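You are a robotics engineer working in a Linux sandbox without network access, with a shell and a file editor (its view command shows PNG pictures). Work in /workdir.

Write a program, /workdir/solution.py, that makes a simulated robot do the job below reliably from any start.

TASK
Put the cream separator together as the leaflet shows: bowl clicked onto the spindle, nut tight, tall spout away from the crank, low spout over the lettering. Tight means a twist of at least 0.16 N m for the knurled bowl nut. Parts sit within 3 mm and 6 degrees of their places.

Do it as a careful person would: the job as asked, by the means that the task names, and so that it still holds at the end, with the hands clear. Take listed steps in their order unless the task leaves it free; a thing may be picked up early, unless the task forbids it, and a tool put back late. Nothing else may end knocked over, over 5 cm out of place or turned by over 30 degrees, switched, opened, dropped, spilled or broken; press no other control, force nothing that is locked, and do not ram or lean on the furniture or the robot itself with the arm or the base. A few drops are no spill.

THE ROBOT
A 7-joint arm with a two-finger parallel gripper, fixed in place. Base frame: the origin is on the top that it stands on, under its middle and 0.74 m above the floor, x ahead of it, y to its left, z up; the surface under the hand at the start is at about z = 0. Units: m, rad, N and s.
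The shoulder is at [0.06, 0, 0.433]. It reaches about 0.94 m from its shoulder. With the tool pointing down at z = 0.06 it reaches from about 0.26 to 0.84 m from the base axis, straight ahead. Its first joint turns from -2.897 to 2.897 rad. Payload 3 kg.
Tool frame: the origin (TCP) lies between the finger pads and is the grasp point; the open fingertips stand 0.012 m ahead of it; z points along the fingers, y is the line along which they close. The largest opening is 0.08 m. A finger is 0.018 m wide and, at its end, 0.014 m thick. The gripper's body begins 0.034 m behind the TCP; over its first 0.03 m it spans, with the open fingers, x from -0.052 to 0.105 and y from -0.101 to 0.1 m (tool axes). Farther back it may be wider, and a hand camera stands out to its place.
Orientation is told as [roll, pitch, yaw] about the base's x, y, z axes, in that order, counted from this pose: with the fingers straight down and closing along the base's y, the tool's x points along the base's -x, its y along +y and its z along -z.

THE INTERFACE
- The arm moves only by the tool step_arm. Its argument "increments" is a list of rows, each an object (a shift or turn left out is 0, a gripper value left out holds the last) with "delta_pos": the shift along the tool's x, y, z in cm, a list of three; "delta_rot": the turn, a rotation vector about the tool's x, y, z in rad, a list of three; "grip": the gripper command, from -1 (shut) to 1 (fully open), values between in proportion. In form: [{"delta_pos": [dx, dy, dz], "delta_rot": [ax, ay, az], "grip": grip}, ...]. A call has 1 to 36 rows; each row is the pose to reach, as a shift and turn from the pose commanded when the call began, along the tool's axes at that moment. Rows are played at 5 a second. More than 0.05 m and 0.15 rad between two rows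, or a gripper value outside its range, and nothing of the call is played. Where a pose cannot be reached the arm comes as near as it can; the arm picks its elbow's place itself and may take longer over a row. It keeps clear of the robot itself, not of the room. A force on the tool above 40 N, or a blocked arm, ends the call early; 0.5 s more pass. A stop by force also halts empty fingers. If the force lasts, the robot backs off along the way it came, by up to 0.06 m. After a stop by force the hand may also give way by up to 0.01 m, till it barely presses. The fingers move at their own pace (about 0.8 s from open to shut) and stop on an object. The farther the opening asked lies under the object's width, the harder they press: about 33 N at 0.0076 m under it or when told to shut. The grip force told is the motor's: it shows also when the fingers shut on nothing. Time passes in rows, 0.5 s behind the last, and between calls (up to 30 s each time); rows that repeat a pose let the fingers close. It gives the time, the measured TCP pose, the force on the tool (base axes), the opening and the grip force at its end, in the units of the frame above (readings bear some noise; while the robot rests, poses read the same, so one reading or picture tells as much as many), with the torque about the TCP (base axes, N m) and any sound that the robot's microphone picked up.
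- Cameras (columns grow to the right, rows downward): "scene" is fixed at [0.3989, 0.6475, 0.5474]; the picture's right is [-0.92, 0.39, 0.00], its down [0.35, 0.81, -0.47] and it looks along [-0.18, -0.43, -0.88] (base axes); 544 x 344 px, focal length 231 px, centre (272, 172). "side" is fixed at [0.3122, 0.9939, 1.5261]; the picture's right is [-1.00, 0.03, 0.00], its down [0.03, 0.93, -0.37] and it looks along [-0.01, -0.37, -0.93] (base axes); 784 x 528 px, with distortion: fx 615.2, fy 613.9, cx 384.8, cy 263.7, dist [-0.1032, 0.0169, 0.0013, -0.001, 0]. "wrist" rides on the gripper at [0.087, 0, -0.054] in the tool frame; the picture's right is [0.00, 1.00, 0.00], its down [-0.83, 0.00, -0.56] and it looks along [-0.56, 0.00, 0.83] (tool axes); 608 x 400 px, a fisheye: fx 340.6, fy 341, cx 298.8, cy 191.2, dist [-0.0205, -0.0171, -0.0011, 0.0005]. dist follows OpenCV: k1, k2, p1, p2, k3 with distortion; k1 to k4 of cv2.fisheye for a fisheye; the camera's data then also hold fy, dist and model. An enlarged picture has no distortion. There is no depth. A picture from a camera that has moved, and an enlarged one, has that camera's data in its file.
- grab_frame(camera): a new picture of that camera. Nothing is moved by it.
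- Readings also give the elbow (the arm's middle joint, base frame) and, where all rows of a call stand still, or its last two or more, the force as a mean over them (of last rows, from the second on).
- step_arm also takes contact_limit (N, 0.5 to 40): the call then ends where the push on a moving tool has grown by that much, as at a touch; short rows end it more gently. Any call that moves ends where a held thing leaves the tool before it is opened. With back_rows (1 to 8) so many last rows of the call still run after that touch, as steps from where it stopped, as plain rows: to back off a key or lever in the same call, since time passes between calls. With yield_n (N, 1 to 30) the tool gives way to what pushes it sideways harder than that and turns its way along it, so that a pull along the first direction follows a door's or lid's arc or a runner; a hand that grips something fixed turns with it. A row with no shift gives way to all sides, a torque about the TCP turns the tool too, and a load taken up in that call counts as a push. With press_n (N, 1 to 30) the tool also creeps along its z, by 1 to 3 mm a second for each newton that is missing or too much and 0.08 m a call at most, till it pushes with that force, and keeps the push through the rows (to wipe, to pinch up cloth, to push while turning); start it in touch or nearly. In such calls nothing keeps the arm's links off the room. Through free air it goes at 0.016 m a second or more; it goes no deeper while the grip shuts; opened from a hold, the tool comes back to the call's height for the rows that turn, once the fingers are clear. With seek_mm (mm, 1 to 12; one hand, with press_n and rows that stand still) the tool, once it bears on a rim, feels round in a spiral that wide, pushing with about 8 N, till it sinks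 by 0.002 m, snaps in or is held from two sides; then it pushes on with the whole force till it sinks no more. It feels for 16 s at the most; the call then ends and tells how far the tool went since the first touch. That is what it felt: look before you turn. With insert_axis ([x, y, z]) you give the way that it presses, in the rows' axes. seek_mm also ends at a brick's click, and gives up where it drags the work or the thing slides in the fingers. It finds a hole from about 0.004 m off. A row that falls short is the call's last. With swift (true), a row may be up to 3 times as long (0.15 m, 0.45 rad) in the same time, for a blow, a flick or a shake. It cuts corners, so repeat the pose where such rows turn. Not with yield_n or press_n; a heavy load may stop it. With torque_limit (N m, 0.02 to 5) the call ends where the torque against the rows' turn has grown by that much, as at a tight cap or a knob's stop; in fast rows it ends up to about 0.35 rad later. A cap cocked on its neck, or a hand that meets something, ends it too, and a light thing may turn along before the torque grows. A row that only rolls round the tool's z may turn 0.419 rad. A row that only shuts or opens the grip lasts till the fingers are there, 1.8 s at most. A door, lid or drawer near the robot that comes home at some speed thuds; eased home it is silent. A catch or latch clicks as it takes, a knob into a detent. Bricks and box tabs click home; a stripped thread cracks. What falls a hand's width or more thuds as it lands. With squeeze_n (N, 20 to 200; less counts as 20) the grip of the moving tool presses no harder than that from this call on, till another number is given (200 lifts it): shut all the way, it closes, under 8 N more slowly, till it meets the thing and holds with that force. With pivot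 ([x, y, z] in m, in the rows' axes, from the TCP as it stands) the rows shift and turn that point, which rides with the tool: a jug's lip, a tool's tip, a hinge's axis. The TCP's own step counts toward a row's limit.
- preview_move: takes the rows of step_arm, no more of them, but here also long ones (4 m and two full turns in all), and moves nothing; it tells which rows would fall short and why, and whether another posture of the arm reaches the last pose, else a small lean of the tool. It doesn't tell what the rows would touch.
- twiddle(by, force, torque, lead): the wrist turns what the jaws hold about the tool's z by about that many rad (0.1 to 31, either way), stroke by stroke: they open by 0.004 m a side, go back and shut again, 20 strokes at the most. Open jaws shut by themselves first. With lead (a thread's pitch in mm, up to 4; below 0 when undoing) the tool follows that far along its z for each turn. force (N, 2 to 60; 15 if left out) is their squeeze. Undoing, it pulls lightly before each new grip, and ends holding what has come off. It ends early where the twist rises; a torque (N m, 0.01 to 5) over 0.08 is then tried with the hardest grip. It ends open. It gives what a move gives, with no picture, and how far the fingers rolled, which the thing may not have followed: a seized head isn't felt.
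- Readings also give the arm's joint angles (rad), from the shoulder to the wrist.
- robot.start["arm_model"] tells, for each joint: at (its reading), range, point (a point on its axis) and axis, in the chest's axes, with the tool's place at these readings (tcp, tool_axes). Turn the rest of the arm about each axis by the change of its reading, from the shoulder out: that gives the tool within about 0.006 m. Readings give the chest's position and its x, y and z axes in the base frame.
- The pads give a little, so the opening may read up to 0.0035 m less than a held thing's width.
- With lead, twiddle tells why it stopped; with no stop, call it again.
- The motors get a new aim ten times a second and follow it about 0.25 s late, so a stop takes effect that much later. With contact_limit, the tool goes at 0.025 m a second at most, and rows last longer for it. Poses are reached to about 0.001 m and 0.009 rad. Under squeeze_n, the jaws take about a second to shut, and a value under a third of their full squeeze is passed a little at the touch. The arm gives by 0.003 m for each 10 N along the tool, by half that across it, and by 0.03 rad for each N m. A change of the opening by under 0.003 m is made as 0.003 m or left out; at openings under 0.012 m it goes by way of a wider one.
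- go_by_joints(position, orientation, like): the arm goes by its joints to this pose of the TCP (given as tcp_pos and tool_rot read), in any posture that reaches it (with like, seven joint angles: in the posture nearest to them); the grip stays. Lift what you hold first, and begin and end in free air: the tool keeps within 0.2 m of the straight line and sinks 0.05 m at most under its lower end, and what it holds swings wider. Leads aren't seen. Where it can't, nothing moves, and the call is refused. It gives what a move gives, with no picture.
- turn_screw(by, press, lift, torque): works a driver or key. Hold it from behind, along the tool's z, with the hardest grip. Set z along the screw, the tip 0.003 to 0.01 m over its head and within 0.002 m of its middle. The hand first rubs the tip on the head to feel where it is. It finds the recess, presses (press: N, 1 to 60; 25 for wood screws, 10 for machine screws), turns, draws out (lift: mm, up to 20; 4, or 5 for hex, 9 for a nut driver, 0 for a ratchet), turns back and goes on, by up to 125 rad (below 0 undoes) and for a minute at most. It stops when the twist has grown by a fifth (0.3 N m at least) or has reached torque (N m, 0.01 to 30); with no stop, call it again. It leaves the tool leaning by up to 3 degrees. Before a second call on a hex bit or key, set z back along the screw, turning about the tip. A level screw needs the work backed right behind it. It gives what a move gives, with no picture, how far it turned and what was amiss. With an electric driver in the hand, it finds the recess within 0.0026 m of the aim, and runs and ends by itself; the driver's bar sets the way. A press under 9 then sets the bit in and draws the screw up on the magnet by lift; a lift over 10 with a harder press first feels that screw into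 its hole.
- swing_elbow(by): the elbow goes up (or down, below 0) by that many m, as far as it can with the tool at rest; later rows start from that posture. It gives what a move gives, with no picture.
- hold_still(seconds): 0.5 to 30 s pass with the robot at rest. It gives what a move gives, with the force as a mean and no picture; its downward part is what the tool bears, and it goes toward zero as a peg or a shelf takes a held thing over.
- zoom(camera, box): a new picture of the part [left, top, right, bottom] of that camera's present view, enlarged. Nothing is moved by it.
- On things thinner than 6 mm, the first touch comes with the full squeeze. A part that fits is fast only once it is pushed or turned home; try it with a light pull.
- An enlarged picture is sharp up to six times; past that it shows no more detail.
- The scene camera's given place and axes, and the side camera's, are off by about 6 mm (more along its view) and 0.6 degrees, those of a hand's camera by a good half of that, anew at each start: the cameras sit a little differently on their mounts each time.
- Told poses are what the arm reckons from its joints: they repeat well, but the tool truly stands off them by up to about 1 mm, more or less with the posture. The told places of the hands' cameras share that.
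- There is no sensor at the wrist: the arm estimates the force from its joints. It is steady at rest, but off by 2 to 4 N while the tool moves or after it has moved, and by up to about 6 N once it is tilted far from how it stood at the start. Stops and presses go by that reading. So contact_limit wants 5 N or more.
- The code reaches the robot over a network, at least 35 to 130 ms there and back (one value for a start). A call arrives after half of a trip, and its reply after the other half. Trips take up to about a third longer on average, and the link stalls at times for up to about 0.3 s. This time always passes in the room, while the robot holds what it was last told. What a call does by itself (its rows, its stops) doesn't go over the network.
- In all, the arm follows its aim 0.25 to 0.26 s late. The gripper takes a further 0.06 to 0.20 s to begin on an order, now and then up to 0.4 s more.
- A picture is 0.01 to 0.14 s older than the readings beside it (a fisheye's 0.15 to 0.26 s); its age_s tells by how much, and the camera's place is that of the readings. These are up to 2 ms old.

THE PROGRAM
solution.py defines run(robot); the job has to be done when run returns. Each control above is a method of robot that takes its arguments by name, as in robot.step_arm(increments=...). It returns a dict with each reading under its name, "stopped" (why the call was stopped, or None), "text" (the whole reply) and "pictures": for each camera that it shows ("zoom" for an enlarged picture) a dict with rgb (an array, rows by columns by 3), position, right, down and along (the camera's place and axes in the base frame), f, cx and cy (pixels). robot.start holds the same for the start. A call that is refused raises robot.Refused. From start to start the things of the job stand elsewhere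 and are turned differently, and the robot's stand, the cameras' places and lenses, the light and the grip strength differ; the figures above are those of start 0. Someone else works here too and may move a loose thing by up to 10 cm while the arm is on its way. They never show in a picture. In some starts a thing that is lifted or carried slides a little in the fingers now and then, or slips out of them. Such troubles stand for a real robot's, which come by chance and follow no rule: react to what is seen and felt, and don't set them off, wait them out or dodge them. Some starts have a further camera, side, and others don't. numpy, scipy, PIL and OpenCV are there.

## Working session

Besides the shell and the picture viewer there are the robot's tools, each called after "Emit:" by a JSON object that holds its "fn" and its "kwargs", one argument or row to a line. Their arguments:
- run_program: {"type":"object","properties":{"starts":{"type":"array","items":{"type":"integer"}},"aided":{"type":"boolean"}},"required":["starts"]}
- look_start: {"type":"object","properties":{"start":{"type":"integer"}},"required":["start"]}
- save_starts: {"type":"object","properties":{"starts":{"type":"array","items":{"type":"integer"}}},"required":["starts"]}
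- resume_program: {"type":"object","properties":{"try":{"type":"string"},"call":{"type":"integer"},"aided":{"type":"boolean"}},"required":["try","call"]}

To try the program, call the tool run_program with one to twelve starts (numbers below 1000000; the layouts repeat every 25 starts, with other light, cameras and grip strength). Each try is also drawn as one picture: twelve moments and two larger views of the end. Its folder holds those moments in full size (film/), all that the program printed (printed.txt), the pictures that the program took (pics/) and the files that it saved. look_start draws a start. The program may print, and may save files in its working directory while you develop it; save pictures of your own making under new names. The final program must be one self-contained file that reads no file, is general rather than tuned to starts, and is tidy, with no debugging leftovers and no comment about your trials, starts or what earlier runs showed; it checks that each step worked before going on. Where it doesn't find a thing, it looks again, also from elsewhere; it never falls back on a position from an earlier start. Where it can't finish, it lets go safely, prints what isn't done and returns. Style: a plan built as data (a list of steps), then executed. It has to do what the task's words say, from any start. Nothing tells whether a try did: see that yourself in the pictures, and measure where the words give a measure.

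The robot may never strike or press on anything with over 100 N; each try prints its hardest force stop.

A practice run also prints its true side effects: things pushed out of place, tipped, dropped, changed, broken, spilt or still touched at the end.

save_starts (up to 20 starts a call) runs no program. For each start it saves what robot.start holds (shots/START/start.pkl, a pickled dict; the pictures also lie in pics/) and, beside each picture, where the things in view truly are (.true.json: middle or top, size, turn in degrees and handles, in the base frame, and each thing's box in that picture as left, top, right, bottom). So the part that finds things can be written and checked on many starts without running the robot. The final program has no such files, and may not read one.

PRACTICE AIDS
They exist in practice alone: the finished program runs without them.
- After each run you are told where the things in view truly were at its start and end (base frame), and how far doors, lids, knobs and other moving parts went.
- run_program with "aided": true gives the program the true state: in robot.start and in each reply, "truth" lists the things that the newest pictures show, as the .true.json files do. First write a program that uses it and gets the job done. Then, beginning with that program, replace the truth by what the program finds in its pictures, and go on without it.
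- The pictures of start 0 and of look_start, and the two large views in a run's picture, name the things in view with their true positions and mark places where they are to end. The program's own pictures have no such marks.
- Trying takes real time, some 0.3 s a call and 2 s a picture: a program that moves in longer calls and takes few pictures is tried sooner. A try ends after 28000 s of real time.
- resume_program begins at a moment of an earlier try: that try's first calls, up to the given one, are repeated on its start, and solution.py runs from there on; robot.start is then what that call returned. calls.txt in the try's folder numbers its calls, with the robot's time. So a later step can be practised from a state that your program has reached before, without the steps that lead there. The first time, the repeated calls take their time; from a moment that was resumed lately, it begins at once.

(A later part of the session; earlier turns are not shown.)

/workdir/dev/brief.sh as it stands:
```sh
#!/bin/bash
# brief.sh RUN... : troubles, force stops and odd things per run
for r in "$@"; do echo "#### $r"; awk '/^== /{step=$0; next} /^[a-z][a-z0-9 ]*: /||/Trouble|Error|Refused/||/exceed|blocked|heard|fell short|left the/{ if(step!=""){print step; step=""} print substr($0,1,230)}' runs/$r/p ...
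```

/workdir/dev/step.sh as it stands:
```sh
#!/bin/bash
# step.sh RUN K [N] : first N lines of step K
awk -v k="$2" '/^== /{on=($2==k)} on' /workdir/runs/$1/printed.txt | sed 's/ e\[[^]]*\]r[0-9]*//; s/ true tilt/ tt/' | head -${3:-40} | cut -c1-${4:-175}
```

Emit:
{"fn": "run_program", "kwargs": {
  "starts": [3,8,9,14,17,6],
  "aided": true
}}

```text
start 3: the program ran to its end; ended at 992 s after 455 calls; force stops 0; side effects: none; picture: runs/024_start3/film.png
truly, at the start (base frame, m): copper distributor middle [0.537, -0.342, 0.012], turned 144.0 degrees; skimming disc middle [0.585, -0.095, 0.022], turned 90.0 degrees; skimming disc middle [0.572, -0.003, 0.022], turned 162.0 degrees; skimming disc middle [0.619, 0.086, 0.022], turned -18.0 degrees; skimming disc middle [0.598, 0.208, 0.022], turned 58.0 degrees; skimming disc middle [0.621, 0.336, 0.022], turned 167.0 degrees; skimming disc middle [0.478, 0.25, 0.022], turned -84.0 degrees; brass top disc middle [0.585, -0.185, 0.023], turned 90.0 degrees; bowl hood middle [0.319, -0.02, 0.064], turned 85.0 degrees; tall milk spout middle [0.257, -0.198, 0.047], turned 135.0 degrees; low cream spout middle [0.484, -0.19, 0.031], turned -90.0 degrees; float chamber middle [0.47, 0.355, 0.03], turned 90.0 degrees; copper float middle [0.577, 0.615, 0.013], turned 120.0 degrees; milk tank middle [0.385, 0.485, 0.044], turned 90.0 degrees; tank stopper middle [0.286, 0.274, 0.04], turned 97.0 degrees; bowl bottom middle [0.478, 0.015, 0.033], turned 25.0 degrees
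truly, at the end (base frame, m): copper distributor middle [0.435, 0.13, 0.124], turned -109.0 degrees; skimming disc middle [0.435, 0.13, 0.134], turned 123.0 degrees; skimming disc middle [0.435, 0.13, 0.144], turned -132.0 degrees; skimming disc middle [0.435, 0.13, 0.154], turned -11.0 degrees; skimming disc middle [0.435, 0.13, 0.184], turned -43.0 degrees; skimming disc middle [0.435, 0.13, 0.174], turned 161.0 degrees; skimming disc middle [0.435, 0.13, 0.164], turned -42.0 degrees; brass top disc middle [0.435, 0.13, 0.194], turned 155.0 degrees; bowl hood middle [0.435, 0.13, 0.166], turned 143.0 degrees; tall milk spout middle [0.436, 0.101, 0.172], turned -91.0 degrees; low cream spout middle [0.465, 0.13, 0.229], turned 0.0 degrees; float chamber middle [0.436, 0.13, 0.262], turned 57.0 degrees; copper float middle [0.436, 0.13, 0.265], turned -61.0 degrees; milk tank middle [0.437, 0.13, 0.307], turned 50.0 degrees; tank stopper middle [0.437, 0.13, 0.324], turned 96.0 degrees; bowl bottom middle [0.435, 0.13, 0.169], turned -146.0 degrees
] e[0.0 0.2 3.2]r1 j0.27,-0.15 F[-2.0 0.1 0.4] g28.1/0 
    #452 step4  t988.9 p[-0.6 -3.1 398.9] e[0.0 0.2 0.6]r1 j0.25,-0.13 F[-3.6 -1.4 0.9] g28.1/0 
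    #453 step1  t990.1 p[-0.6 -3.1 398.4] e[0.0 0.2 0.1]r1 j0.25,-0.13 F[-3.8 -1.6 0.4] g69.9/0 
  seat STOPPER [0.4 -1.0 274.3] tilt 0.5 yaw 120 s0.77 err [-0.4 -0.0 -0.1] true tilt 0 off [-0.7 -0.1 0.6]
The separator is together.
    #455 step3  t992.1 p[-0.5 -2.9 490.5] e[-0.2 0.3 0.3]r2 j0.23,-0.11 F[-3.1 -1.2 0.0] g69.9/0 
-                                                                                                                                                                                                                                                                                                                                                                                                                                                                                                                                                                                                                                                                                                                                                                                                                                                                                                                                                                                                                                                                                                                                                                                                                                                                                                                                                                                                                                                                                                                                                                                                                                                                                                                                                                                                                                                                                                                                                                                                                                                                                done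 real 2509s

start 8: the program ran to its end; ended at 43 s after 26 calls; force stops 0; side effects: none; picture: runs/024_start8/film.png
truly, at the start (base frame, m): copper distributor middle [0.62, 0.124, 0.022], turned -88.0 degrees; skimming disc middle [0.445, 0.241, 0.022], turned 135.0 degrees; skimming disc middle [0.415, 0.315, 0.022], turned 36.0 degrees; skimming disc middle [0.318, 0.368, 0.022], turned 135.0 degrees; skimming disc middle [0.272, 0.438, 0.022], turned 10.0 degrees; skimming disc middle [0.21, 0.504, 0.022], turned 74.0 degrees; skimming disc middle [0.136, 0.578, 0.022], turned -65.0 degrees; brass top disc middle [0.509, 0.177, 0.023], turned 135.0 degrees; bowl hood middle [0.244, 0.104, 0.064], turned 160.0 degrees; tall milk spout middle [0.376, -0.102, 0.052], turned -27.0 degrees; low cream spout middle [0.441, 0.102, 0.031], turned -45.0 degrees; float chamber middle [0.055, 0.388, 0.03], turned 121.0 degrees; copper float middle [0.001, 0.731, 0.023], turned 130.0 degrees; milk tank middle [-0.043, 0.521, 0.044], turned 4.0 degrees; tank stopper middle [-0.12, 0.336, 0.009], turned 18.0 degrees; bowl bottom middle [0.306, 0.18, 0.033], turned -77.0 degrees
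truly, at the end (base frame, m): copper distributor middle [0.62, 0.124, 0.022], turned -88.0 degrees; skimming disc middle [0.445, 0.241, 0.022], turned 135.0 degrees; skimming disc middle [0.415, 0.315, 0.022], turned 36.0 degrees; skimming disc middle [0.318, 0.368, 0.022], turned 135.0 degrees; skimming disc middle [0.272, 0.438, 0.022], turned 10.0 degrees; skimming disc middle [0.21, 0.504, 0.022], turned 74.0 degrees; skimming disc middle [0.136, 0.578, 0.022], turned -65.0 degrees; brass top disc middle [0.509, 0.177, 0.023], turned 135.0 degrees; bowl hood middle [0.244, 0.104, 0.064], turned 160.0 degrees; tall milk spout middle [0.376, -0.102, 0.052], turned -27.0 degrees; low cream spout middle [0.441, 0.102, 0.031], turned -45.0 degrees; float chamber middle [0.055, 0.388, 0.03], turned 121.0 degrees; copper float middle [0.001, 0.731, 0.023], turned 130.0 degrees; milk tank middle [-0.043, 0.521, 0.044], turned 4.0 degrees; tank stopper middle [-0.12, 0.336, 0.009], turned 18.0 degrees; bowl bottom middle [0.306, 0.18, 0.033], turned -77.0 degrees
the arm would meet the robot's body; short by 0.029 m and 0.122 rad)
    #25 step1  t42.2 p[241.1 175.4 451.6] e[112.6 4.9 -54.9]r536 j-0.64,-0.31 F[-1.4 1.9 -3.2] g80.1/0 
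Stopped: there is no clear way for the arm. Not done: bowl bottom, distributor, disc 1, disc 2, disc 3, disc 4, disc 5, disc 6, top disc, hood, nut, tall spout, low spout, float chamber, float, tank, stopper.
    #26 step1  t43.1 p[240.7 175.4 491.0] e[118.9 4.0 -53.6]r537 j-0.64,-0.31 F[0.7 2.6 -2.2] g80.1/0 
-                                                                                                                                                                                                                                                                                                                                                                                                                                                                                                                                                                                                                                                                                                                                                                                                                                                                                                                                                                                                                                                                                                                                                                                                                                                                                                                                                                                                                                                                                                                                                                                                                                                                                                                                                                                                                                                                                                                                                                                                                                                                                done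 real 78s

start 9: the program ran to its end; ended at 1164 s after 607 calls; force stops 0; side effects: none; picture: runs/024_start9/film.png
truly, at the start (base frame, m): copper distributor middle [0.569, -0.23, 0.022], turned -166.0 degrees; skimming disc middle [0.535, -0.045, 0.022], turned 90.0 degrees; skimming disc middle [0.535, 0.045, 0.022], turned 90.0 degrees; skimming disc middle [0.267, 0.128, 0.022], turned 96.0 degrees; skimming disc middle [0.574, 0.219, 0.022], turned 74.0 degrees; skimming disc middle [0.57, 0.328, 0.022], turned 96.0 degrees; skimming disc middle [0.578, 0.418, 0.022], turned -149.0 degrees; brass top disc middle [0.535, -0.135, 0.023], turned 90.0 degrees; bowl hood middle [0.262, 0.007, 0.064], turned -24.0 degrees; tall milk spout middle [0.267, -0.218, 0.055], turned 18.0 degrees; low cream spout middle [0.434, -0.139, 0.031], turned -90.0 degrees; float chamber middle [0.407, 0.376, 0.03], turned -17.0 degrees; copper float middle [0.485, 0.66, 0.013], turned 65.0 degrees; milk tank middle [0.381, 0.535, 0.044], turned 90.0 degrees; tank stopper middle [0.243, 0.309, 0.013], turned 27.0 degrees; bowl bottom middle [0.38, 0.008, 0.033], turned -156.0 degrees
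truly, at the end (base frame, m): copper distributor middle [0.385, 0.18, 0.124], turned -47.0 degrees; skimming disc middle [0.385, 0.18, 0.174], turned -156.0 degrees; skimming disc middle [0.385, 0.18, 0.164], turned 166.0 degrees; skimming disc middle [0.385, 0.18, 0.184], turned 51.0 degrees; skimming disc middle [0.385, 0.18, 0.134], turned 97.0 degrees; skimming disc middle [0.385, 0.18, 0.144], turned 98.0 degrees; skimming disc middle [0.385, 0.18, 0.154], turned 138.0 degrees; brass top disc middle [0.385, 0.18, 0.194], turned -97.0 degrees; bowl hood middle [0.385, 0.18, 0.166], turned 46.0 degrees; tall milk spout middle [0.385, 0.151, 0.172], turned -91.0 degrees; low cream spout middle [0.416, 0.18, 0.229], turned 2.0 degrees; float chamber middle [0.386, 0.179, 0.262], turned -32.0 degrees; copper float middle [0.384, 0.179, 0.265], turned -87.0 degrees; milk tank middle [0.387, 0.18, 0.307], turned 13.0 degrees; tank stopper middle [0.387, 0.18, 0.324], turned 1.0 degrees; bowl bottom middle [0.385, 0.18, 0.169], turned -95.0 degrees
.1 -0.1 -0.1]r0 j-0.45,0.86 F[-2.4 -1.2 2.8] g27.8/0 
    #604 step4  t1161.0 p[-2.8 -0.8 403.9] e[0.0 -0.1 0.1]r3 j-0.37,0.73 F[-1.3 0.3 3.1] g27.8/0 
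    #605 step1  t1162.2 p[-3.0 -1.0 403.9] e[0.2 -0.3 0.1]r1 j-0.37,0.73 F[-1.4 0.0 3.1] g70.2/0 
  seat STOPPER [-1.4 -1.6 275.1] tilt 0.5 yaw -0 s0.79 err [0.9 -1.9 0.3] true tilt 0 off [-1.0 -0.6 1.4]
The separator is together.
    #607 step3  t1164.1 p[-3.4 -0.3 491.0] e[-0.5 -0.7 0.3]r3 j-0.31,0.62 F[-1.5 -0.1 0.3] g70.2/0 
-                                                                                                                                                                                                                                                                                                                                                                                                                                                                                                                                                                                                                                                                                                                                                                                                                                                                                                                                                                                                                                                                                                                                                                                                                                                                                                                                                                                                                                                                                                                                                                                                                                                                                                                                                                                                                                                                                                                                                                                                                                                                                done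 real 2562s

start 14: the program ran to its end; ended at 913 s after 419 calls; force stops 0; side effects: none; picture: runs/024_start14/film.png
truly, at the start (base frame, m): copper distributor middle [0.668, 0.05, 0.012], turned 156.0 degrees; skimming disc middle [0.551, 0.276, 0.022], turned 135.0 degrees; skimming disc middle [0.488, 0.34, 0.022], turned 135.0 degrees; skimming disc middle [0.449, 0.418, 0.022], turned -43.0 degrees; skimming disc middle [0.361, 0.467, 0.022], turned 135.0 degrees; skimming disc middle [0.336, 0.541, 0.022], turned -136.0 degrees; skimming disc middle [0.223, 0.58, 0.022], turned -122.0 degrees; brass top disc middle [0.615, 0.212, 0.023], turned 135.0 degrees; bowl hood middle [0.285, 0.119, 0.061], turned -102.0 degrees; tall milk spout middle [0.463, -0.005, 0.054], turned -24.0 degrees; low cream spout middle [0.547, 0.138, 0.031], turned -45.0 degrees; float chamber middle [0.151, 0.502, 0.03], turned 140.0 degrees; copper float middle [0.069, 0.779, 0.013], turned -84.0 degrees; milk tank middle [0.0, 0.544, 0.044], turned 135.0 degrees; tank stopper middle [0.042, 0.425, 0.018], turned 161.0 degrees; bowl bottom middle [0.431, 0.24, 0.073], turned 135.0 degrees
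truly, at the end (base frame, m): copper distributor middle [0.287, 0.329, 0.124], turned -156.0 degrees; skimming disc middle [0.286, 0.329, 0.134], turned 172.0 degrees; skimming disc middle [0.286, 0.329, 0.174], turned 159.0 degrees; skimming disc middle [0.286, 0.329, 0.144], turned -31.0 degrees; skimming disc middle [0.286, 0.329, 0.164], turned 131.0 degrees; skimming disc middle [0.286, 0.329, 0.184], turned -143.0 degrees; skimming disc middle [0.286, 0.329, 0.154], turned -157.0 degrees; brass top disc middle [0.286, 0.329, 0.194], turned 143.0 degrees; bowl hood middle [0.287, 0.328, 0.166], turned -42.0 degrees; tall milk spout middle [0.307, 0.307, 0.172], turned -47.0 degrees; low cream spout middle [0.308, 0.35, 0.229], turned 46.0 degrees; float chamber middle [0.289, 0.329, 0.262], turned 98.0 degrees; copper float middle [0.288, 0.328, 0.265], turned -176.0 degrees; milk tank middle [0.289, 0.329, 0.307], turned 98.0 degrees; tank stopper middle [0.29, 0.329, 0.324], turned -144.0 degrees; bowl bottom middle [0.286, 0.329, 0.169], turned 144.0 degrees
 e[0.0 0.0 -0.1]r1 j-0.07,1.22 F[0.4 -0.7 0.7] g31.0/0 
    #416 step4  t909.6 p[-8.1 1.6 408.3] e[0.3 -0.5 0.5]r0 j-0.05,1.09 F[-0.6 -0.7 -0.7] g31.0/0 
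    #417 step1  t910.8 p[-8.1 1.6 408.2] e[0.3 -0.5 0.4]r0 j-0.05,1.09 F[-0.5 -0.7 -0.5] g70.0/0 
  seat STOPPER [-2.6 -2.4 274.6] tilt 0.7 yaw -1 s0.74 err [0.7 -0.8 0.3] true tilt 0 off [-0.7 -0.5 0.9]
The separator is together.
    #419 step3  t912.7 p[-7.8 1.2 490.4] e[0.4 -0.0 0.5]r4 j-0.05,0.96 F[-0.1 -0.5 -0.8] g70.0/0 
-                                                                                                                                                                                                                                                                                                                                                                                                                                                                                                                                                                                                                                                                                                                                                                                                                                                                                                                                                                                                                                                                                                                                                                                                                                                                                                                                                                                                                                                                                                                                                                                                                                                                                                                                                                                                                                                                                                                                                                                                                                                                                done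 real 2201s

start 17: the program ran to its end; ended at 1043 s after 511 calls; force stops 0; side effects: none; picture: runs/024_start17/film.png
truly, at the start (base frame, m): copper distributor middle [0.449, -0.344, 0.012], turned -107.0 degrees; skimming disc middle [0.585, -0.095, 0.022], turned 90.0 degrees; skimming disc middle [0.618, -0.001, 0.022], turned -89.0 degrees; skimming disc middle [0.328, 0.262, 0.022], turned 0.0 degrees; skimming disc middle [0.615, 0.172, 0.022], turned 122.0 degrees; skimming disc middle [0.605, 0.297, 0.022], turned 61.0 degrees; skimming disc middle [0.605, 0.389, 0.022], turned -109.0 degrees; brass top disc middle [0.585, -0.185, 0.023], turned 90.0 degrees; bowl hood middle [0.307, -0.055, 0.064], turned -23.0 degrees; tall milk spout middle [0.256, -0.2, 0.046], turned 148.0 degrees; low cream spout middle [0.484, -0.19, 0.031], turned -90.0 degrees; float chamber middle [0.47, 0.355, 0.03], turned 90.0 degrees; copper float middle [0.598, 0.475, 0.023], turned 116.0 degrees; milk tank middle [0.458, 0.504, 0.044], turned -79.0 degrees; tank stopper middle [0.3, 0.358, 0.014], turned 147.0 degrees; bowl bottom middle [0.489, -0.04, 0.033], turned -44.0 degrees
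truly, at the end (base frame, m): copper distributor middle [0.435, 0.13, 0.124], turned -52.0 degrees; skimming disc middle [0.435, 0.13, 0.154], turned 159.0 degrees; skimming disc middle [0.435, 0.13, 0.164], turned -52.0 degrees; skimming disc middle [0.435, 0.13, 0.174], turned 8.0 degrees; skimming disc middle [0.435, 0.13, 0.144], turned 128.0 degrees; skimming disc middle [0.435, 0.13, 0.184], turned 37.0 degrees; skimming disc middle [0.435, 0.13, 0.134], turned -125.0 degrees; brass top disc middle [0.435, 0.13, 0.194], turned 113.0 degrees; bowl hood middle [0.435, 0.13, 0.166], turned 37.0 degrees; tall milk spout middle [0.436, 0.101, 0.172], turned -89.0 degrees; low cream spout middle [0.464, 0.13, 0.229], turned 0.0 degrees; float chamber middle [0.435, 0.13, 0.262], turned 60.0 degrees; copper float middle [0.436, 0.13, 0.265], turned 35.0 degrees; milk tank middle [0.435, 0.13, 0.307], turned -110.0 degrees; tank stopper middle [0.435, 0.13, 0.324], turned -82.0 degrees; bowl bottom middle [0.435, 0.13, 0.169], turned -90.0 degrees
.0] e[-0.1 0.0 0.0]r0 j0.08,1.44 F[2.9 3.8 1.4] g30.8/0 
    #508 step4  t1039.5 p[-6.9 -1.0 407.0] e[-0.3 0.1 0.0]r1 j0.07,1.34 F[2.6 3.5 -1.1] g30.8/0 
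    #509 step1  t1040.7 p[-6.9 -1.0 406.9] e[-0.3 0.1 -0.1]r0 j0.07,1.34 F[2.6 3.4 -1.0] g69.8/0 
  seat STOPPER [-0.8 -0.2 274.1] tilt 0.2 yaw -34 s0.71 err [-0.6 -1.2 0.1] true tilt 0 off [-1.2 0.3 0.4]
The separator is together.
    #511 step3  t1042.7 p[-7.5 -1.1 490.2] e[-0.2 -0.5 0.1]r1 j0.05,1.21 F[2.5 4.6 0.6] g69.8/0 
-                                                                                                                                                                                                                                                                                                                                                                                                                                                                                                                                                                                                                                                                                                                                                                                                                                                                                                                                                                                                                                                                                                                                                                                                                                                                                                                                                                                                                                                                                                                                                                                                                                                                                                                                                                                                                                                                                                                                                                                                                                                                                done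 real 2603s

start 6: the program ran to its end; ended at 912 s after 283 calls; force stops 0; side effects: none; picture: runs/024_start6/film.png
truly, at the start (base frame, m): copper distributor middle [0.503, -0.276, 0.018], turned -123.0 degrees; skimming disc middle [0.535, -0.045, 0.022], turned 90.0 degrees; skimming disc middle [0.535, 0.045, 0.022], turned 90.0 degrees; skimming disc middle [0.535, 0.135, 0.022], turned 90.0 degrees; skimming disc middle [0.506, 0.232, 0.022], turned 81.0 degrees; skimming disc middle [0.535, 0.315, 0.022], turned 90.0 degrees; skimming disc middle [0.562, 0.473, 0.022], turned -144.0 degrees; brass top disc middle [0.535, -0.135, 0.023], turned 90.0 degrees; bowl hood middle [0.285, 0.05, 0.064], turned 165.0 degrees; tall milk spout middle [0.284, -0.158, 0.054], turned -106.0 degrees; low cream spout middle [0.434, -0.139, 0.031], turned -90.0 degrees; float chamber middle [0.43, 0.39, 0.03], turned 16.0 degrees; copper float middle [0.401, 0.646, 0.013], turned -111.0 degrees; milk tank middle [0.335, 0.535, 0.044], turned 90.0 degrees; tank stopper middle [0.218, 0.355, 0.009], turned 5.0 degrees; bowl bottom middle [0.41, 0.024, 0.033], turned 0.0 degrees
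truly, at the end (base frame, m): copper distributor middle [0.385, 0.18, 0.124], turned -64.0 degrees; skimming disc middle [0.385, 0.18, 0.164], turned 141.0 degrees; skimming disc middle [0.385, 0.18, 0.144], turned 140.0 degrees; skimming disc middle [0.385, 0.18, 0.134], turned 141.0 degrees; skimming disc middle [0.385, 0.18, 0.174], turned 8.0 degrees; skimming disc middle [0.385, 0.18, 0.184], turned 99.0 degrees; skimming disc middle [0.385, 0.18, 0.154], turned -142.0 degrees; brass top disc middle [0.475, 0.135, 0.028], turned 68.0 degrees; bowl hood middle [0.285, 0.05, 0.064], turned 165.0 degrees; tall milk spout middle [0.284, -0.158, 0.054], turned -106.0 degrees; low cream spout middle [0.434, -0.139, 0.031], turned -90.0 degrees; float chamber middle [0.43, 0.39, 0.03], turned 16.0 degrees; copper float middle [0.401, 0.646, 0.013], turned -111.0 degrees; milk tank middle [0.335, 0.535, 0.044], turned 90.0 degrees; tank stopper middle [0.218, 0.355, 0.009], turned 5.0 degrees; bowl bottom middle [0.385, 0.18, 0.169], turned 62.0 degrees
15,-0.04 F[0.2 0.6 -1.0] g79.9/0 
  inspect@282: TOP_DISC [-35.1 -90.4 24.8] tilt 124.0 yaw 1 s0.79 err [-0.7 -1.2 0.1] true tilt 124 moved [0.0 -0.1 -0.1]
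  any_grasp (0.0s): None
  shove (67.9s): None
top disc: there was no room for the hand round it
Stopped: the top disc would not go on. Not done: top disc, hood, nut, tall spout, low spout, float chamber, float, tank, stopper.
    #283 step7  t911.4 p[-35.7 -119.0 490.0] e[-1.0 -0.4 0.4]r4 j0.15,0.01 F[-1.0 2.3 0.1] g79.9/0 
-                                                                                                                                                                                                                                                                                                                                                                                                                                                                                                                                                                                                                                                                                                                                                                                                                                                                                                                                                                                                                                                                                                                                                                                                                                                                                                                                                                                                                                                                                                                                                                                                                                                                                                                                                                                                                                                                                                                                                                                                                                                                                done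 real 2236s
```

```bash
cd /workdir && dev/brief.sh 024_start3 024_start9 024_start14 024_start17 024_start6 | cut -c1-200 | head -90; tail -14 runs/024_start8/printed.txt | cut -c1-330 | head -12
```

```text
#### 024_start3
== 0 bowl bottom after call 38 real 266s
    #90 step7 {'contact_limit': 14} t196.3 p[-0.9 0.2 157.4] e[0.0 0.0 0.0]r0 j0.51,1.31 F[-2.8 1.5 2.1] g15.6/30 heard: snap stopped in row 3: touch
== 4 disc 3 after call 151 real 693s
disc 3: the fingers did not close on it as they should
== 9 hood after call 254 real 1084s
hood: it does not go down
#### 024_start9
== 0 bowl bottom after call 39 real 244s
    #98 step7 {'contact_limit': 30} t210.7 p[-2.3 0.9 156.6] e[0.0 0.0 0.0]r0 j0.03,1.60 F[-1.9 0.4 1.5] g15.4/43 heard: snap stopped in row 5: touch
== 6 disc 5 after call 196 real 778s
      2 disc 5: things are not where they were
== 7 disc 6 after call 238 real 921s
      2 disc 6: things are not where they were
      2 disc 6: there is no clear way for the arm
== 16 stopper after call 544 real 2383s
    #573 step4  t1107.2 p[-326.1 -39.0 56.6] e[0.0 0.0 0.0]r0 j-0.75,-1.76 F[-1.6 3.4 0.9] g0.0/33 stopped in row 4: the held thing left the tool
stopper: it slipped out of the fingers
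stopper: things are not where they were
#### 024_start14
== 0 bowl bottom after call 38 real 226s
    #53 step7 {'contact_limit': 22} t115.7 p[-0.1 0.5 198.0] e[0.0 0.0 0.0]r0 j-0.23,0.04 F[-1.1 -0.3 -3.1] g15.8/30 heard: snap stopped in row 5: touch
== 2 disc 1 after call 77 real 358s
    #89 step11  t180.8 p[-134.7 -150.7 215.7] e[0.0 0.0 0.0]r0 j-0.24,-0.00 F[-0.4 -0.2 -1.2] g0.0/24 heard: thud stopped in row 5: the held thing left the tool
disc 1: it slipped out of the fingers
== 10 nut after call 242 real 931s
    #250 step4  t439.8 p[311.0 -148.9 56.7] e[0.0 0.0 0.0]r0 j0.23,-0.35 F[0.7 -1.5 -0.9] g0.0/8 stopped in row 4: the held thing left the tool
nut: it slipped out of the fingers
== 11 tall spout after call 273 real 1662s
tall spout: it does not sit right
#### 024_start17
== 0 bowl bottom after call 38 real 262s
    #55 step7 {'contact_limit': 14} t119.6 p[-1.9 -0.1 136.6] e[0.0 0.0 0.0]r0 j0.11,1.74 F[0.4 2.6 0.3] g15.6/44 heard: snap stopped in row 3: touch
== 4 disc 3 after call 120 real 521s
disc 3: it does not go down
== 5 disc 4 after call 149 real 653s
disc 4: it does not go down
== 11 tall spout after call 338 real 2035s
tall spout: it does not sit right
#### 024_start6
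== 0 bowl bottom after call 38 real 240s
    #46 step4  t104.7 p[-155.1 -23.4 65.1] e[0.0 0.0 0.0]r0 j-0.28,0.31 F[1.2 0.6 0.5] g0.0/29 stopped in row 4: the held thing left the tool
bowl bottom: it slipped out of the fingers
    #66 step7 {'contact_limit': 14} t140.3 p[0.1 -2.3 135.2] e[0.0 0.0 0.0]r0 j0.21,0.37 F[1.3 1.7 -2.5] g15.4/36 heard: snap stopped in row 3: touch
== 8 top disc after call 212 real 784s
    #226 go_b0  t406.5 p[-64.7 -66.2 261.4] e[7.3 -8.2 -1.7]r11 j0.07,-0.00 F[-2.9 0.6 -0.1] g0.0/29 heard: thud stopped: the held thing left the tool
top disc: it slipped out of the fingers
top disc: it is not on its seat
     15 top disc: there was no room for the hand round it
    #2 go_b0  t3.5 p[13.2 526.4 515.8] e[0.1 -0.3 -0.3]r5 j0.11,-0.02 F[0.0 2.5 -2.5] g80.1/0 
    #4 go_b0  t8.2 p[255.2 272.3 318.9] e[-0.0 -0.3 0.0]r7 j0.07,0.55 F[-1.0 1.1 -2.7] g80.1/0 
    #7 go_b0  t11.4 p[67.5 298.2 306.7] e[-0.5 0.3 -0.0]r2 j0.10,0.08 F[-1.3 -1.0 -2.2] g80.1/0 
    #9 go_b0  t14.8 p[204.3 358.5 304.5] e[0.5 -0.1 -0.2]r4 j0.05,0.01 F[-1.8 -0.2 -2.2] g80.1/0 
    #12 go_b0  t18.1 p[172.8 218.5 468.9] e[0.3 -0.2 0.3]r5 j0.06,0.05 F[0.0 -0.3 -3.0] g80.1/0 
    #14 go_b0  t21.3 p[279.2 247.8 306.8] e[0.0 0.3 0.1]r6 j0.04,0.03 F[-1.3 1.1 -0.9] g80.1/0 
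    #17 go_b0  t24.6 p[182.2 294.4 306.6] e[-0.1 -0.2 -0.3]r5 j0.02,-0.64 F[1.4 0.1 -3.0] g80.1/0 
    #19 go_b0  t28.9 p[205.4 353.3 307.4] e[0.3 0.3 -0.2]r4 j0.06,0.03 F[-1.8 0.0 -1.0] g80.1/0 
  find_housing (59.3s): [0.181 0.293 0.01 ] 2.357 corr [-0.5 -2.6 -2.2] [4.3 -1.0 -1.0]
    #23 step15  t39.0 p[241.3 175.7 451.7] e[112.2 4.8 -54.8]r534 j-0.64,-0.31 F[-1.1 1.9 -3.3] g80.1/0 out of reach, approached as far as the arm can: row 12 (row 12: the arm would meet the robot's body; short by 0.029 m and 0.122 rad)
    #25 step1  t42.2 p[241.1 175.4 451.6] e[112.6 4.9 -54.9]r536 j-0.64,-0.31 F[-1.4 1.9 -3.2] g80.1/0 
Stopped: there is no clear way for the arm. Not done: bowl bottom, distributor, disc 1, disc 2, disc 3, disc 4, disc 5, disc 6, top disc, hood, nut, tall spout, low spout, float chamber, float, tank, stopper.
```

```bash
cd /workdir; for r in 024_start14 024_start3 024_start9 024_start17; do echo "## $r"; awk '/^== 11 /{on=1} on' runs/$r/printed.txt | grep -E "^  seat|spin@|sit right" | sed 's/ true tilt/ tt/' | cut -c1-150; done; dev/step.sh 024_start14 11 60 170 | grep -vE "go_b" | sed -n 1,34p
```

```text
## 024_start14
  spin@295: TALL_SPOUT [-1.1 -0.9 117.7] tilt 1.2 yaw 17 s0.86 err [0.6 -0.2 -1.7] tt 0 was -163 off
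  spin@297: TALL_SPOUT [-0.5 0.5 118.1] tilt 0.2 yaw 18 s0.85 err [0.0 -0.6 -0.8] tt 0 was -160 off
  spin@299: TALL_SPOUT [-0.6 0.5 118.1] tilt 0.3 yaw 17 s0.85 err [0.1 -0.5 -0.8] tt 0 was -163 off
tall spout: it does not sit right
  spin@322: TALL_SPOUT [0.9 -1.0 117.8] tilt 1.2 yaw 178 s0.88 err [-0.3 -0.2 -1.5] tt 0 was -0 off
  seat TALL_SPOUT [0.9 -1.0 117.8] tilt 1.2 yaw 178 s0.88 err [-0.3 -0.2 -1.5] tt 0 off [-0.9 1.0 -0.5]
  spin@341: LOW_SPOUT [-1.0 -0.4 198.5] tilt 0.8 yaw -89 s0.74 err [0.1 0.1 -0.4] tt 0 was -0 off
  seat LOW_SPOUT [-1.0 -0.4 198.5] tilt 0.8 yaw -89 s0.74 err [0.1 0.1 -0.4] tt 0 off [1.1 -0.2 0.3]
  seat CHAMBER [-1.5 -1.4 232.1] tilt 0.1 yaw 177 s0.78 err [-0.2 -0.4 -0.6] tt 0 off [0.1 -0.7 -0.1]
  seat FLOAT [-1.5 -0.7 242.0] tilt 0.1 yaw 119 s0.80 err [0.4 0.1 -0.8] tt 0 off [-0.1 0.7 -0.2]
  seat TANK [-2.0 -1.9 263.3] tilt 0.2 yaw 179 s0.83 err [0.5 -0.3 -0.1] tt 0 off [-0.5 -0.5 0.8]
  seat STOPPER [-2.6 -2.4 274.6] tilt 0.7 yaw -1 s0.74 err [0.7 -0.8 0.3] tt 0 off [-0.7 -0.5 0.9]
## 024_start3
  spin@357: TALL_SPOUT [1.8 -1.3 117.7] tilt 1.1 yaw 179 s0.88 err [0.1 0.6 -1.6] tt 0 was 0 off
  seat TALL_SPOUT [1.8 -1.3 117.7] tilt 1.1 yaw 179 s0.88 err [0.1 0.6 -1.6] tt 0 off [-1.8 1.3 -0.6]
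  spin@379: LOW_SPOUT [0.4 -0.5 197.8] tilt 0.2 yaw -90 s0.82 err [-0.2 0.1 -1.0] tt 0 was 0 off
  seat LOW_SPOUT [0.4 -0.5 197.8] tilt 0.2 yaw -90 s0.82 err [-0.2 0.1 -1.0] tt 0 off [-0.5 0.7 -0.4]
  seat CHAMBER [0.9 -0.5 232.0] tilt 0.1 yaw -61 s0.78 err [-0.3 -0.5 -0.8] tt 0 off [0.3 0.0 -0.2]
  seat FLOAT [0.7 -0.3 241.8] tilt 0.1 yaw 1 s0.81 err [-0.5 0.3 -1.0] tt 0 off [-0.2 0.2 -0.4]
  seat TANK [1.1 -0.9 263.0] tilt 0.0 yaw 59 s0.85 err [0.2 -0.3 -0.4] tt 0 off [0.2 -0.4 0.5]
  seat STOPPER [0.4 -1.0 274.3] tilt 0.5 yaw 120 s0.77 err [-0.4 -0.0 -0.1] tt 0 off [-0.7 -0.1 0.6]
## 024_start9
  spin@472: TALL_SPOUT [2.1 -0.3 118.3] tilt 1.0 yaw 179 s0.89 err [1.0 1.2 -1.5] tt 0 was 0 off
  seat TALL_SPOUT [2.1 -0.3 118.3] tilt 1.0 yaw 179 s0.89 err [1.0 1.2 -1.5] tt 0 off [-2.1 0.3 -0.0]
  spin@491: LOW_SPOUT [-0.6 -0.8 198.0] tilt 0.2 yaw -88 s0.81 err [0.2 0.1 -1.3] tt 0 was -0 off
  seat LOW_SPOUT [-0.6 -0.8 198.0] tilt 0.2 yaw -88 s0.81 err [0.2 0.1 -1.3] tt 0 off [0.6 -0.7 -0.2]
  seat CHAMBER [-0.6 -0.8 232.5] tilt 0.1 yaw -120 s0.88 err [1.1 0.2 -0.7] tt 0 off [-0.2 0.1 0.3]
  seat FLOAT [-1.2 1.4 242.6] tilt 0.2 yaw 61 s0.82 err [1.0 0.7 -0.7] tt 0 off [-0.6 2.1 0.4]
  seat TANK [-0.5 -1.1 263.9] tilt 0.0 yaw 30 s0.87 err [1.5 -0.6 0.1] tt 0 off [0.1 -0.4 1.4]
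  seat STOPPER [-1.4 -1.6 275.1] tilt 0.5 yaw -0 s0.79 err [0.9 -1.9 0.3] tt 0 off [-1.0 -0.6 1.4]
## 024_start17
  spin@371: TALL_SPOUT [-0.0 6.6 122.3] tilt 9.4 yaw -177 s0.86 err [-0.9 -0.1 0.2] tt 9 was -0 off
  spin@373: TALL_SPOUT [-0.2 6.5 121.8] tilt 9.4 yaw -177 s0.82 err [-0.8 -0.2 -0.2] tt 9 was -0 off
  spin@375: TALL_SPOUT [-0.1 6.5 121.9] tilt 9.4 yaw -177 s0.82 err [-0.8 -0.2 -0.3] tt 9 was -0 off
tall spout: it does not sit right
  spin@395: TALL_SPOUT [1.9 -1.2 117.3] tilt 1.1 yaw -179 s0.87 err [-1.1 0.8 -1.7] tt 0 was -0 off
  seat TALL_SPOUT [1.9 -1.2 117.3] tilt 1.1 yaw -179 s0.87 err [-1.1 0.8 -1.7] tt 0 off [-1.9 1.2 -1.0]
  spin@417: LOW_SPOUT [0.4 0.5 197.4] tilt 0.6 yaw -90 s0.81 err [-1.2 0.2 -1.1] tt 0 was 0 off
  seat LOW_SPOUT [0.4 0.5 197.4] tilt 0.6 yaw -90 s0.81 err [-1.2 0.2 -1.1] tt 0 off [-1.3 0.6 -0.8]
  seat CHAMBER [0.3 -0.2 231.4] tilt 0.1 yaw -146 s0.81 err [-0.6 -0.1 -1.0] tt 0 off [-0.6 -0.6 -0.8]
  seat FLOAT [0.6 -0.8 241.4] tilt 0.1 yaw -121 s0.83 err [-1.0 0.2 -1.1] tt 0 off [0.3 -0.5 -0.8]
  seat TANK [0.3 -0.5 262.8] tilt 0.1 yaw 89 s0.85 err [-0.2 0.1 -0.2] tt 0 off [0.1 -0.3 0.3]
  seat STOPPER [-0.8 -0.2 274.1] tilt 0.2 yaw -34 s0.71 err [-0.6 -1.2 0.1] tt 0 off [-1.2 0.3 0.4]
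== 11 tall spout after call 273 real 1662s
  any_grasp (2.9s): TALL_SPOUT grip 0 z85 open 20 lean 15 tool tilt 15
    #274 step1  t639.0 p[0.3 0.8 280.6] j0.43,0.15 F[0.9 -1.0 -0.3] g19.8/0 
    #275 step18  t643.2 p[-326.4 148.8 141.3] j-0.05,0.41 F[0.7 -1.1 -0.7] g19.8/0 
    #276 step1  t644.0 p[-337.9 167.9 131.6] j-0.08,0.44 F[0.9 -0.9 -1.1] g19.8/0 
  inspect@277: TALL_SPOUT [-334.3 121.2 0.3] tilt 0.4 yaw 2 s0.68 err [-47.7 31.1 -0.7] tt 0 moved [-0.6 0.5 -0.1]
    #278 step4  t646.1 p[-337.1 169.2 106.7] j-0.04,0.50 F[0.8 -1.6 -0.9] g19.8/0 
    #279 step1 {'contact_limit': 6} t647.5 p[-336.4 169.0 85.1] j-0.01,0.55 F[0.8 -1.7 -1.1] g19.8/0 
    #280 step1 {'squeeze_n': 200.0} t648.7 p[-336.5 169.0 85.0] j-0.01,0.55 F[0.2 -2.1 -1.1] g4.4/30 
    #281 step4  t650.1 p[-336.4 169.3 124.9] j-0.07,0.45 F[-0.2 -0.9 -2.4] g4.4/31 
  in_hand@282: TALL_SPOUT [-334.0 121.9 39.9] tilt 0.1 yaw 4 s0.69 err [-48.9 30.1 -0.0] tt 0 moved [0.0 -0.7 -0.3]
    #283 step18  t655.1 p[-253.0 56.7 327.8] j0.03,-0.01 F[0.6 -1.4 -1.6] g4.4/30 
    #284 step18  t659.3 p[-43.8 -41.7 332.1] j0.29,-0.23 F[1.4 -1.0 -1.4] g4.4/30 
    #285 step3  t660.5 p[0.1 -46.9 332.5] j0.33,-0.26 F[2.3 -1.5 -2.5] g4.4/30 
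  in_hand@286: TALL_SPOUT [0.3 0.2 247.8] tilt 0.5 yaw -179 s0.69 err [46.9 -33.6 0.0] tt 0 moved [0.4 -0.0 0.2]
    #287 step2  t662.2 p[-1.5 -47.3 316.4] j0.33,-0.28 F[2.1 -0.9 -2.9] g4.4/30 
    #288 step18 {'yield_n': 3, 'contact_limit': 10} t666.4 p[-1.5 -47.3 263.1] j0.34,-0.38 F[1.5 -1.1 -1.3] g4.4/30 
    #289 step18 {'yield_n': 3, 'contact_limit': 10} t670.6 p[-1.8 -47.6 208.7] j0.31,-0.52 F[1.3 0.2 -0.2] g4.4/30 
    #290 step3 {'yield_n': 3, 'contact_limit': 10} t671.7 p[-1.0 -47.6 202.2] j0.31,-0.54 F[0.9 -0.9 6.3] g4.4/30 
    #291 step1  t673.9 p[-1.0 -47.7 202.5] j0.31,-0.54 F[1.3 -0.4 0.3] g10.4/0 
    #292 step4  t675.3 p[-1.3 -47.1 254.6] j0.34,-0.39 F[1.9 -0.5 -1.2] g10.4/0 
    #293 step1  t676.5 p[-1.2 -47.2 254.6] j0.34,-0.40 F[1.8 -0.4 -1.2] g70.2/0 
    #294 step12  t679.5 p[7.0 -31.3 380.0] j0.35,0.02 F[0.3 -2.0 -1.4] g70.2/0 
  spin@295: TALL_SPOUT [-1.1 -0.9 117.7] tilt 1.2 yaw 17 s0.86 err [0.6 -0.2 -1.7] tt 0 was -163 off
    #296 step7  t683.1 p[-6.4 32.2 327.1] j0.31,0.17 F[1.6 -0.6 0.1] g70.2/0 
  spin@297: TALL_SPOUT [-0.5 0.5 118.1] tilt 0.2 yaw 18 s0.85 err [0.0 -0.6 -0.8] tt 0 was -160 off
    #298 step13  t689.2 p[-32.3 5.9 328.0] j0.07,0.03 F[1.0 -1.0 -0.1] g70.2/0 
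  spin@299: TALL_SPOUT [-0.6 0.5 118.1] tilt 0.3 yaw 17 s0.85 err [0.1 -0.5 -0.8] tt 0 was -163 off
tall spout: it does not sit right
  any_grasp (2.8s): TALL_SPOUT grip 0 z85 open 8 lean 0 tool tilt 0
    #300 step1  t697.5 p[-32.1 6.0 328.0] j0.07,0.03 F[0.8 -1.0 -0.1] g8.0/0 
    #301 step15  t701.1 p[-48.5 -2.1 275.3] j0.26,0.07 F[1.0 -1.2 0.7] g8.0/0 
    #302 step3  t702.3 p[-48.4 -1.5 250.3] j0.26,0.05 F[0.9 -0.7 0.3] g8.0/0 
  inspect@303: TALL_SPOUT [-0.6 0.8 118.5] tilt 0.3 yaw 18 s0.72 err [-0.2 -0.8 -0.4] tt 0 moved [-0.2 -0.2 0.4]
```

```bash
cd /workdir && grep -E "spin@|take_stock" runs/024_start14/printed.txt | head -3 | cut -c1-150; dev/step.sh 024_start17 11 60 170 | grep -vE "go_b" | sed -n 2,24p; dev/step.sh 024_start17 4 60 190 | grep -E "in_hand|inspect|yield|press|go down|grasp" ; dev/step.sh 024_start3 9 60 190 | grep -E "in_hand|inspect|yield|press|go down|grasp"; ls runs/024_start14/o0[2-4]*
```

```text
  spin@36: LOW_SPOUT [-290.2 -49.5 0.4] tilt 0.3 yaw 180 s0.80 err [-0.1 -0.8 -0.4] true tilt 0 was 0 off
  spin@38: TALL_SPOUT [-336.2 120.2 -0.1] tilt 1.7 yaw 2 s0.79 err [-46.8 30.7 -1.8] true tilt 0 was 0 off
  spin@295: TALL_SPOUT [-1.1 -0.9 117.7] tilt 1.2 yaw 17 s0.86 err [0.6 -0.2 -1.7] true tilt 0 was -163 off
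  any_grasp (4.1s): TALL_SPOUT grip 0 z85 open 20 lean 15 tool tilt 23
    #339 step1  t743.4 p[-0.0 -0.4 279.2] j0.16,0.05 F[0.8 -0.4 1.6] g20.3/0 
    #340 step18  t747.6 p[-251.6 7.4 194.8] j-0.32,0.96 F[1.4 2.7 -0.4] g20.3/0 
    #341 step11  t750.4 p[-386.6 140.0 134.8] j-0.47,1.58 F[1.2 1.9 0.8] g20.3/0 
  inspect@342: TALL_SPOUT [-344.4 146.6 -3.0] tilt 9.4 yaw 58 s0.75 err [0.2 0.6 -0.0] tt 9 moved [0.6 0.1 0.6]
    #343 step4  t752.6 p[-387.1 139.2 106.1] j-0.44,1.71 F[0.0 1.4 2.3] g20.3/0 
    #344 step1 {'contact_limit': 6} t754.0 p[-387.5 139.2 83.6] j-0.43,1.79 F[-1.1 1.4 1.8] g20.3/0 
    #345 step1 {'squeeze_n': 200.0} t755.2 p[-387.4 139.2 83.8] j-0.43,1.79 F[-0.4 1.5 2.8] g3.1/44 
    #346 step4  t756.6 p[-387.3 140.0 123.5] j-0.46,1.64 F[-0.3 1.7 -1.5] g3.1/44 
  in_hand@347: TALL_SPOUT [-346.0 145.9 35.4] tilt 10.3 yaw 60 s0.68 err [-0.4 0.7 -0.5] tt 10 moved [0.6 -0.9 -1.1]
  in_hand@356: TALL_SPOUT [0.6 -0.1 248.1] tilt 0.5 yaw -179 s0.69 err [0.1 0.0 -0.6] tt 0 moved [-0.1 -1.1 -0.1]
    #357 step2  t768.8 p[40.1 -27.7 316.7] j0.05,0.23 F[1.1 -0.8 1.2] g3.1/44 
    #358 step18 {'yield_n': 3, 'contact_limit': 10} t773.0 p[39.8 -27.5 262.9] j0.06,0.24 F[0.6 0.9 0.6] g3.1/44 
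    #359 step18 {'yield_n': 3, 'contact_limit': 10} t777.2 p[39.4 -28.2 209.0] j0.07,0.28 F[0.8 0.6 0.4] g2.7/44 
    #360 step3 {'yield_n': 3, 'contact_limit': 10} t778.3 p[39.6 -28.7 207.8] j0.07,0.28 F[0.2 0.4 3.1] g2.7/44 stopped in row 3: touch
    #361 step3 {'yield_n': 3, 'contact_limit': 10} t779.5 p[39.1 -30.7 207.2] j0.07,0.28 F[0.8 -0.3 1.6] g2.7/44 stopped in row 3: touch
  in_hand@362: TALL_SPOUT [2.9 3.2 123.9] tilt 5.2 yaw 180 s0.70 err [-0.6 -0.0 0.2] tt 5 moved [-2.2 2.7 1.0]
    #363 step4 {'press_n': 8, 'seek_mm': 3, 'insert_axis': [0.2609440448548686, -0.0337804896288186, 0.9647627086362829]} t797.5 p[41.0 -31.0 201.7] j0.07,0.23 F[4.9 3.5 
    #364 step1 {'yield_n': 3, 'contact_limit': 10} t798.3 p[41.1 -31.1 201.3] j0.07,0.23 F[5.5 1.8 11.3] g2.7/44 
    #365 step1  t800.6 p[41.1 -31.3 201.8] j0.07,0.23 F[1.4 0.8 1.6] g9.4/0 
    #366 step4  t802.0 p[40.6 -28.4 251.7] j0.08,0.21 F[1.9 0.7 1.4] g9.4/0 
    #367 step1  t802.8 p[41.1 -31.2 255.8] j0.08,0.22 F[2.0 1.0 1.2] g9.4/0 
    #368 step1  t804.2 p[41.1 -31.2 255.8] j0.08,0.22 F[2.1 1.1 1.3] g70.6/0 
  any_grasp (1.0s): DISC grip 0 z31 open 42 lean 0 tool tilt 0
  inspect@124: DISC [-225.0 -149.8 -0.1] tilt 0.2 yaw 100 s0.87 err [-1.0 -0.3 -0.0] tt 0 moved [0.3 -0.4 -0.1]
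  in_hand@129: DISC [-225.4 -149.6 39.4] tilt 0.3 yaw 100 s0.83 err [-1.2 0.2 -0.5] tt 0 moved [0.2 0.4 -0.8]
  in_hand@131: DISC [1.9 -1.2 243.7] tilt 0.4 yaw 120 s0.84 err [-0.5 -0.4 -0.3] tt 0 moved [-0.2 -0.1 -0.1]
    #133 step18 {'yield_n': 3, 'contact_limit': 10} t250.8 p[0.8 -0.7 217.3] j0.15,0.03 F[0.1 1.0 2.4] g23.0/44 stopped in row 16: touch
    #134 step9 {'yield_n': 3, 'contact_limit': 10} t251.8 p[0.8 -0.7 217.2] j0.15,0.03 F[0.2 1.1 2.4] g23.0/44 stopped in row 3: touch
  in_hand@135: DISC [-3.0 1.5 186.5] tilt 10.8 yaw 121 s0.82 err [-1.3 -0.3 0.3] tt 11 moved [-1.2 -2.4 0.8]
    #136 step4 {'press_n': 8, 'seek_mm': 3, 'insert_axis': [0.016999181178498725, 0.003999411348803193, 0.9998475046466451]} t257.0 p[0.9 -0.5 216.4] j0.15,0.02 F[0.9 1.5 1.8] g23.0/44 the t
    #137 step9 {'yield_n': 3, 'contact_limit': 10} t258.1 p[0.9 -0.5 216.1] j0.15,0.02 F[0.0 1.5 2.2] g23.0/44 stopped in row 3: touch
    #138 step8 {'yield_n': 3} t260.3 p[0.7 -0.8 259.0] j0.15,0.06 F[-0.2 1.0 -0.3] g23.0/44 
disc 3: it does not go down
  in_hand@141: DISC [1.8 0.3 244.9] tilt 1.1 yaw 152 s0.87 err [-1.1 -0.7 -0.0] tt 1 moved [-0.4 -0.1 0.1]
    #143 step18 {'yield_n': 3, 'contact_limit': 10} t269.0 p[-0.1 -1.3 224.0] j-0.06,0.48 F[0.1 1.2 1.9] g23.0/44 stopped in row 14: touch
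    #144 step11 {'yield_n': 3, 'contact_limit': 10} t270.1 p[-1.1 -0.9 222.1] j-0.06,0.48 F[0.5 1.7 1.3] g23.0/44 stopped in row 3: touch
    #145 step11 {'yield_n': 3, 'contact_limit': 10} t272.9 p[-1.3 -0.5 191.5] j-0.04,0.62 F[-0.2 1.5 1.2] g23.0/44 
  any_grasp (1.0s): HOOD grip 0 z113 open 48 lean 15 tool tilt 15
  inspect@259: HOOD [-149.4 116.5 0.9] tilt 0.0 yaw -75 s0.83 err [-0.2 0.1 0.5] tt 0 moved [-0.0 0.6 0.8]
  in_hand@264: HOOD [-149.1 116.7 41.4] tilt 0.5 yaw -74 s0.83 err [-0.4 -0.0 -0.1] tt 0 moved [0.8 -0.0 -0.4]
  in_hand@270: HOOD [1.5 0.8 244.8] tilt 0.3 yaw -0 s0.80 err [-0.5 -0.2 0.3] tt 0 moved [-0.2 -0.7 0.6]
    #272 step18 {'yield_n': 3, 'contact_limit': 10} t500.1 p[3.8 0.0 286.9] j0.05,-0.26 F[-3.9 -0.7 -1.0] g31.5/29 
    #273 step18 {'yield_n': 3, 'contact_limit': 10} t504.2 p[3.5 0.6 232.5] j0.05,-0.32 F[-0.9 -0.5 1.1] g31.5/29 
    #274 step7 {'yield_n': 3, 'contact_limit': 10} t505.9 p[3.6 -0.6 223.1] j0.05,-0.33 F[-3.0 -1.4 -0.8] g31.5/29 stopped in row 6: touch
    #275 step4 {'yield_n': 3, 'contact_limit': 10} t507.0 p[3.1 -1.4 222.5] j0.05,-0.33 F[-2.1 -0.7 1.6] g31.5/29 stopped in row 3: touch
  in_hand@276: HOOD [1.3 3.2 110.2] tilt 2.1 yaw -2 s0.82 err [0.0 -0.3 -0.3] tt 2 moved [-1.6 0.4 -0.0]
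    #277 step4 {'press_n': 8, 'seek_mm': 3, 'insert_axis': [-0.26383892804613573, -0.0048228136674338395, 0.9645546954505979]} t518.0 p[1.3 1.6 223.2] j0.05,-0.33 F[-2.3 -1.2 -0.2] g31.3/28 
    #278 step4 {'yield_n': 3, 'contact_limit': 10} t519.2 p[1.6 0.5 222.6] j0.05,-0.33 F[-2.7 -0.3 0.9] g31.3/29 stopped in row 3: touch
    #279 step18 {'yield_n': 3} t523.3 p[1.6 0.7 329.3] j0.06,-0.23 F[-2.9 -0.2 -1.3] g31.3/28 
    #280 step2 {'yield_n': 3} t524.3 p[1.4 0.5 340.7] j0.06,-0.22 F[-2.5 0.7 -0.7] g31.3/28 
hood: it does not go down
  in_hand@282: HOOD [3.7 -1.6 244.4] tilt 1.6 yaw -0 s0.77 err [0.0 -0.0 -0.1] tt 2 moved [1.9 0.9 -0.5]
    #284 step18 {'yield_n': 3, 'contact_limit': 10} t531.2 p[3.9 0.5 288.0] j0.08,-0.28 F[-3.0 -0.2 -0.6] g31.3/28 
    #285 step18 {'yield_n': 3, 'contact_limit': 10} t535.3 p[4.1 0.5 235.9] j0.07,-0.34 F[-4.0 0.3 -0.8] g31.3/28 
    #286 step8 {'yield_n': 3, 'contact_limit': 10} t537.1 p[3.9 0.2 223.0] j0.07,-0.36 F[-2.3 -1.5 1.8] g31.3/28 stopped in row 7: touch
    #287 step4 {'yield_n': 3, 'contact_limit': 10} t538.2 p[3.8 0.0 222.8] j0.07,-0.36 F[-5.1 -0.5 4.6] g31.3/29 stopped in row 3: touch
  in_hand@288: HOOD [2.4 0.5 110.6] tilt 0.8 yaw -2 s0.77 err [-0.2 0.2 0.2] tt 1 moved [-0.3 0.2 0.6]
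    #289 step4 {'press_n': 8, 'seek_mm': 3, 'insert_axis': [-0.2821169722092939, 0.011512283885611069, 0.9593109408899692]} t546.9 p[4.5 -0.9 219.3] j0.08,-0.37 F[-2.8 -0.9 -1.2] g29.4/29 th
    #290 step3 {'yield_n': 3, 'contact_limit': 10} t548.0 p[4.5 -0.7 214.0] j0.07,-0.38 F[-5.2 -1.0 5.1] g29.4/29 
runs/024_start14/o036_LOW_SPOUT.jpg
runs/024_start14/o038_TALL_SPOUT.jpg
runs/024_start14/o042_BOWL.jpg
runs/024_start14/o047_BOWL.jpg
runs/024_start14/o049_BOWL.jpg
```

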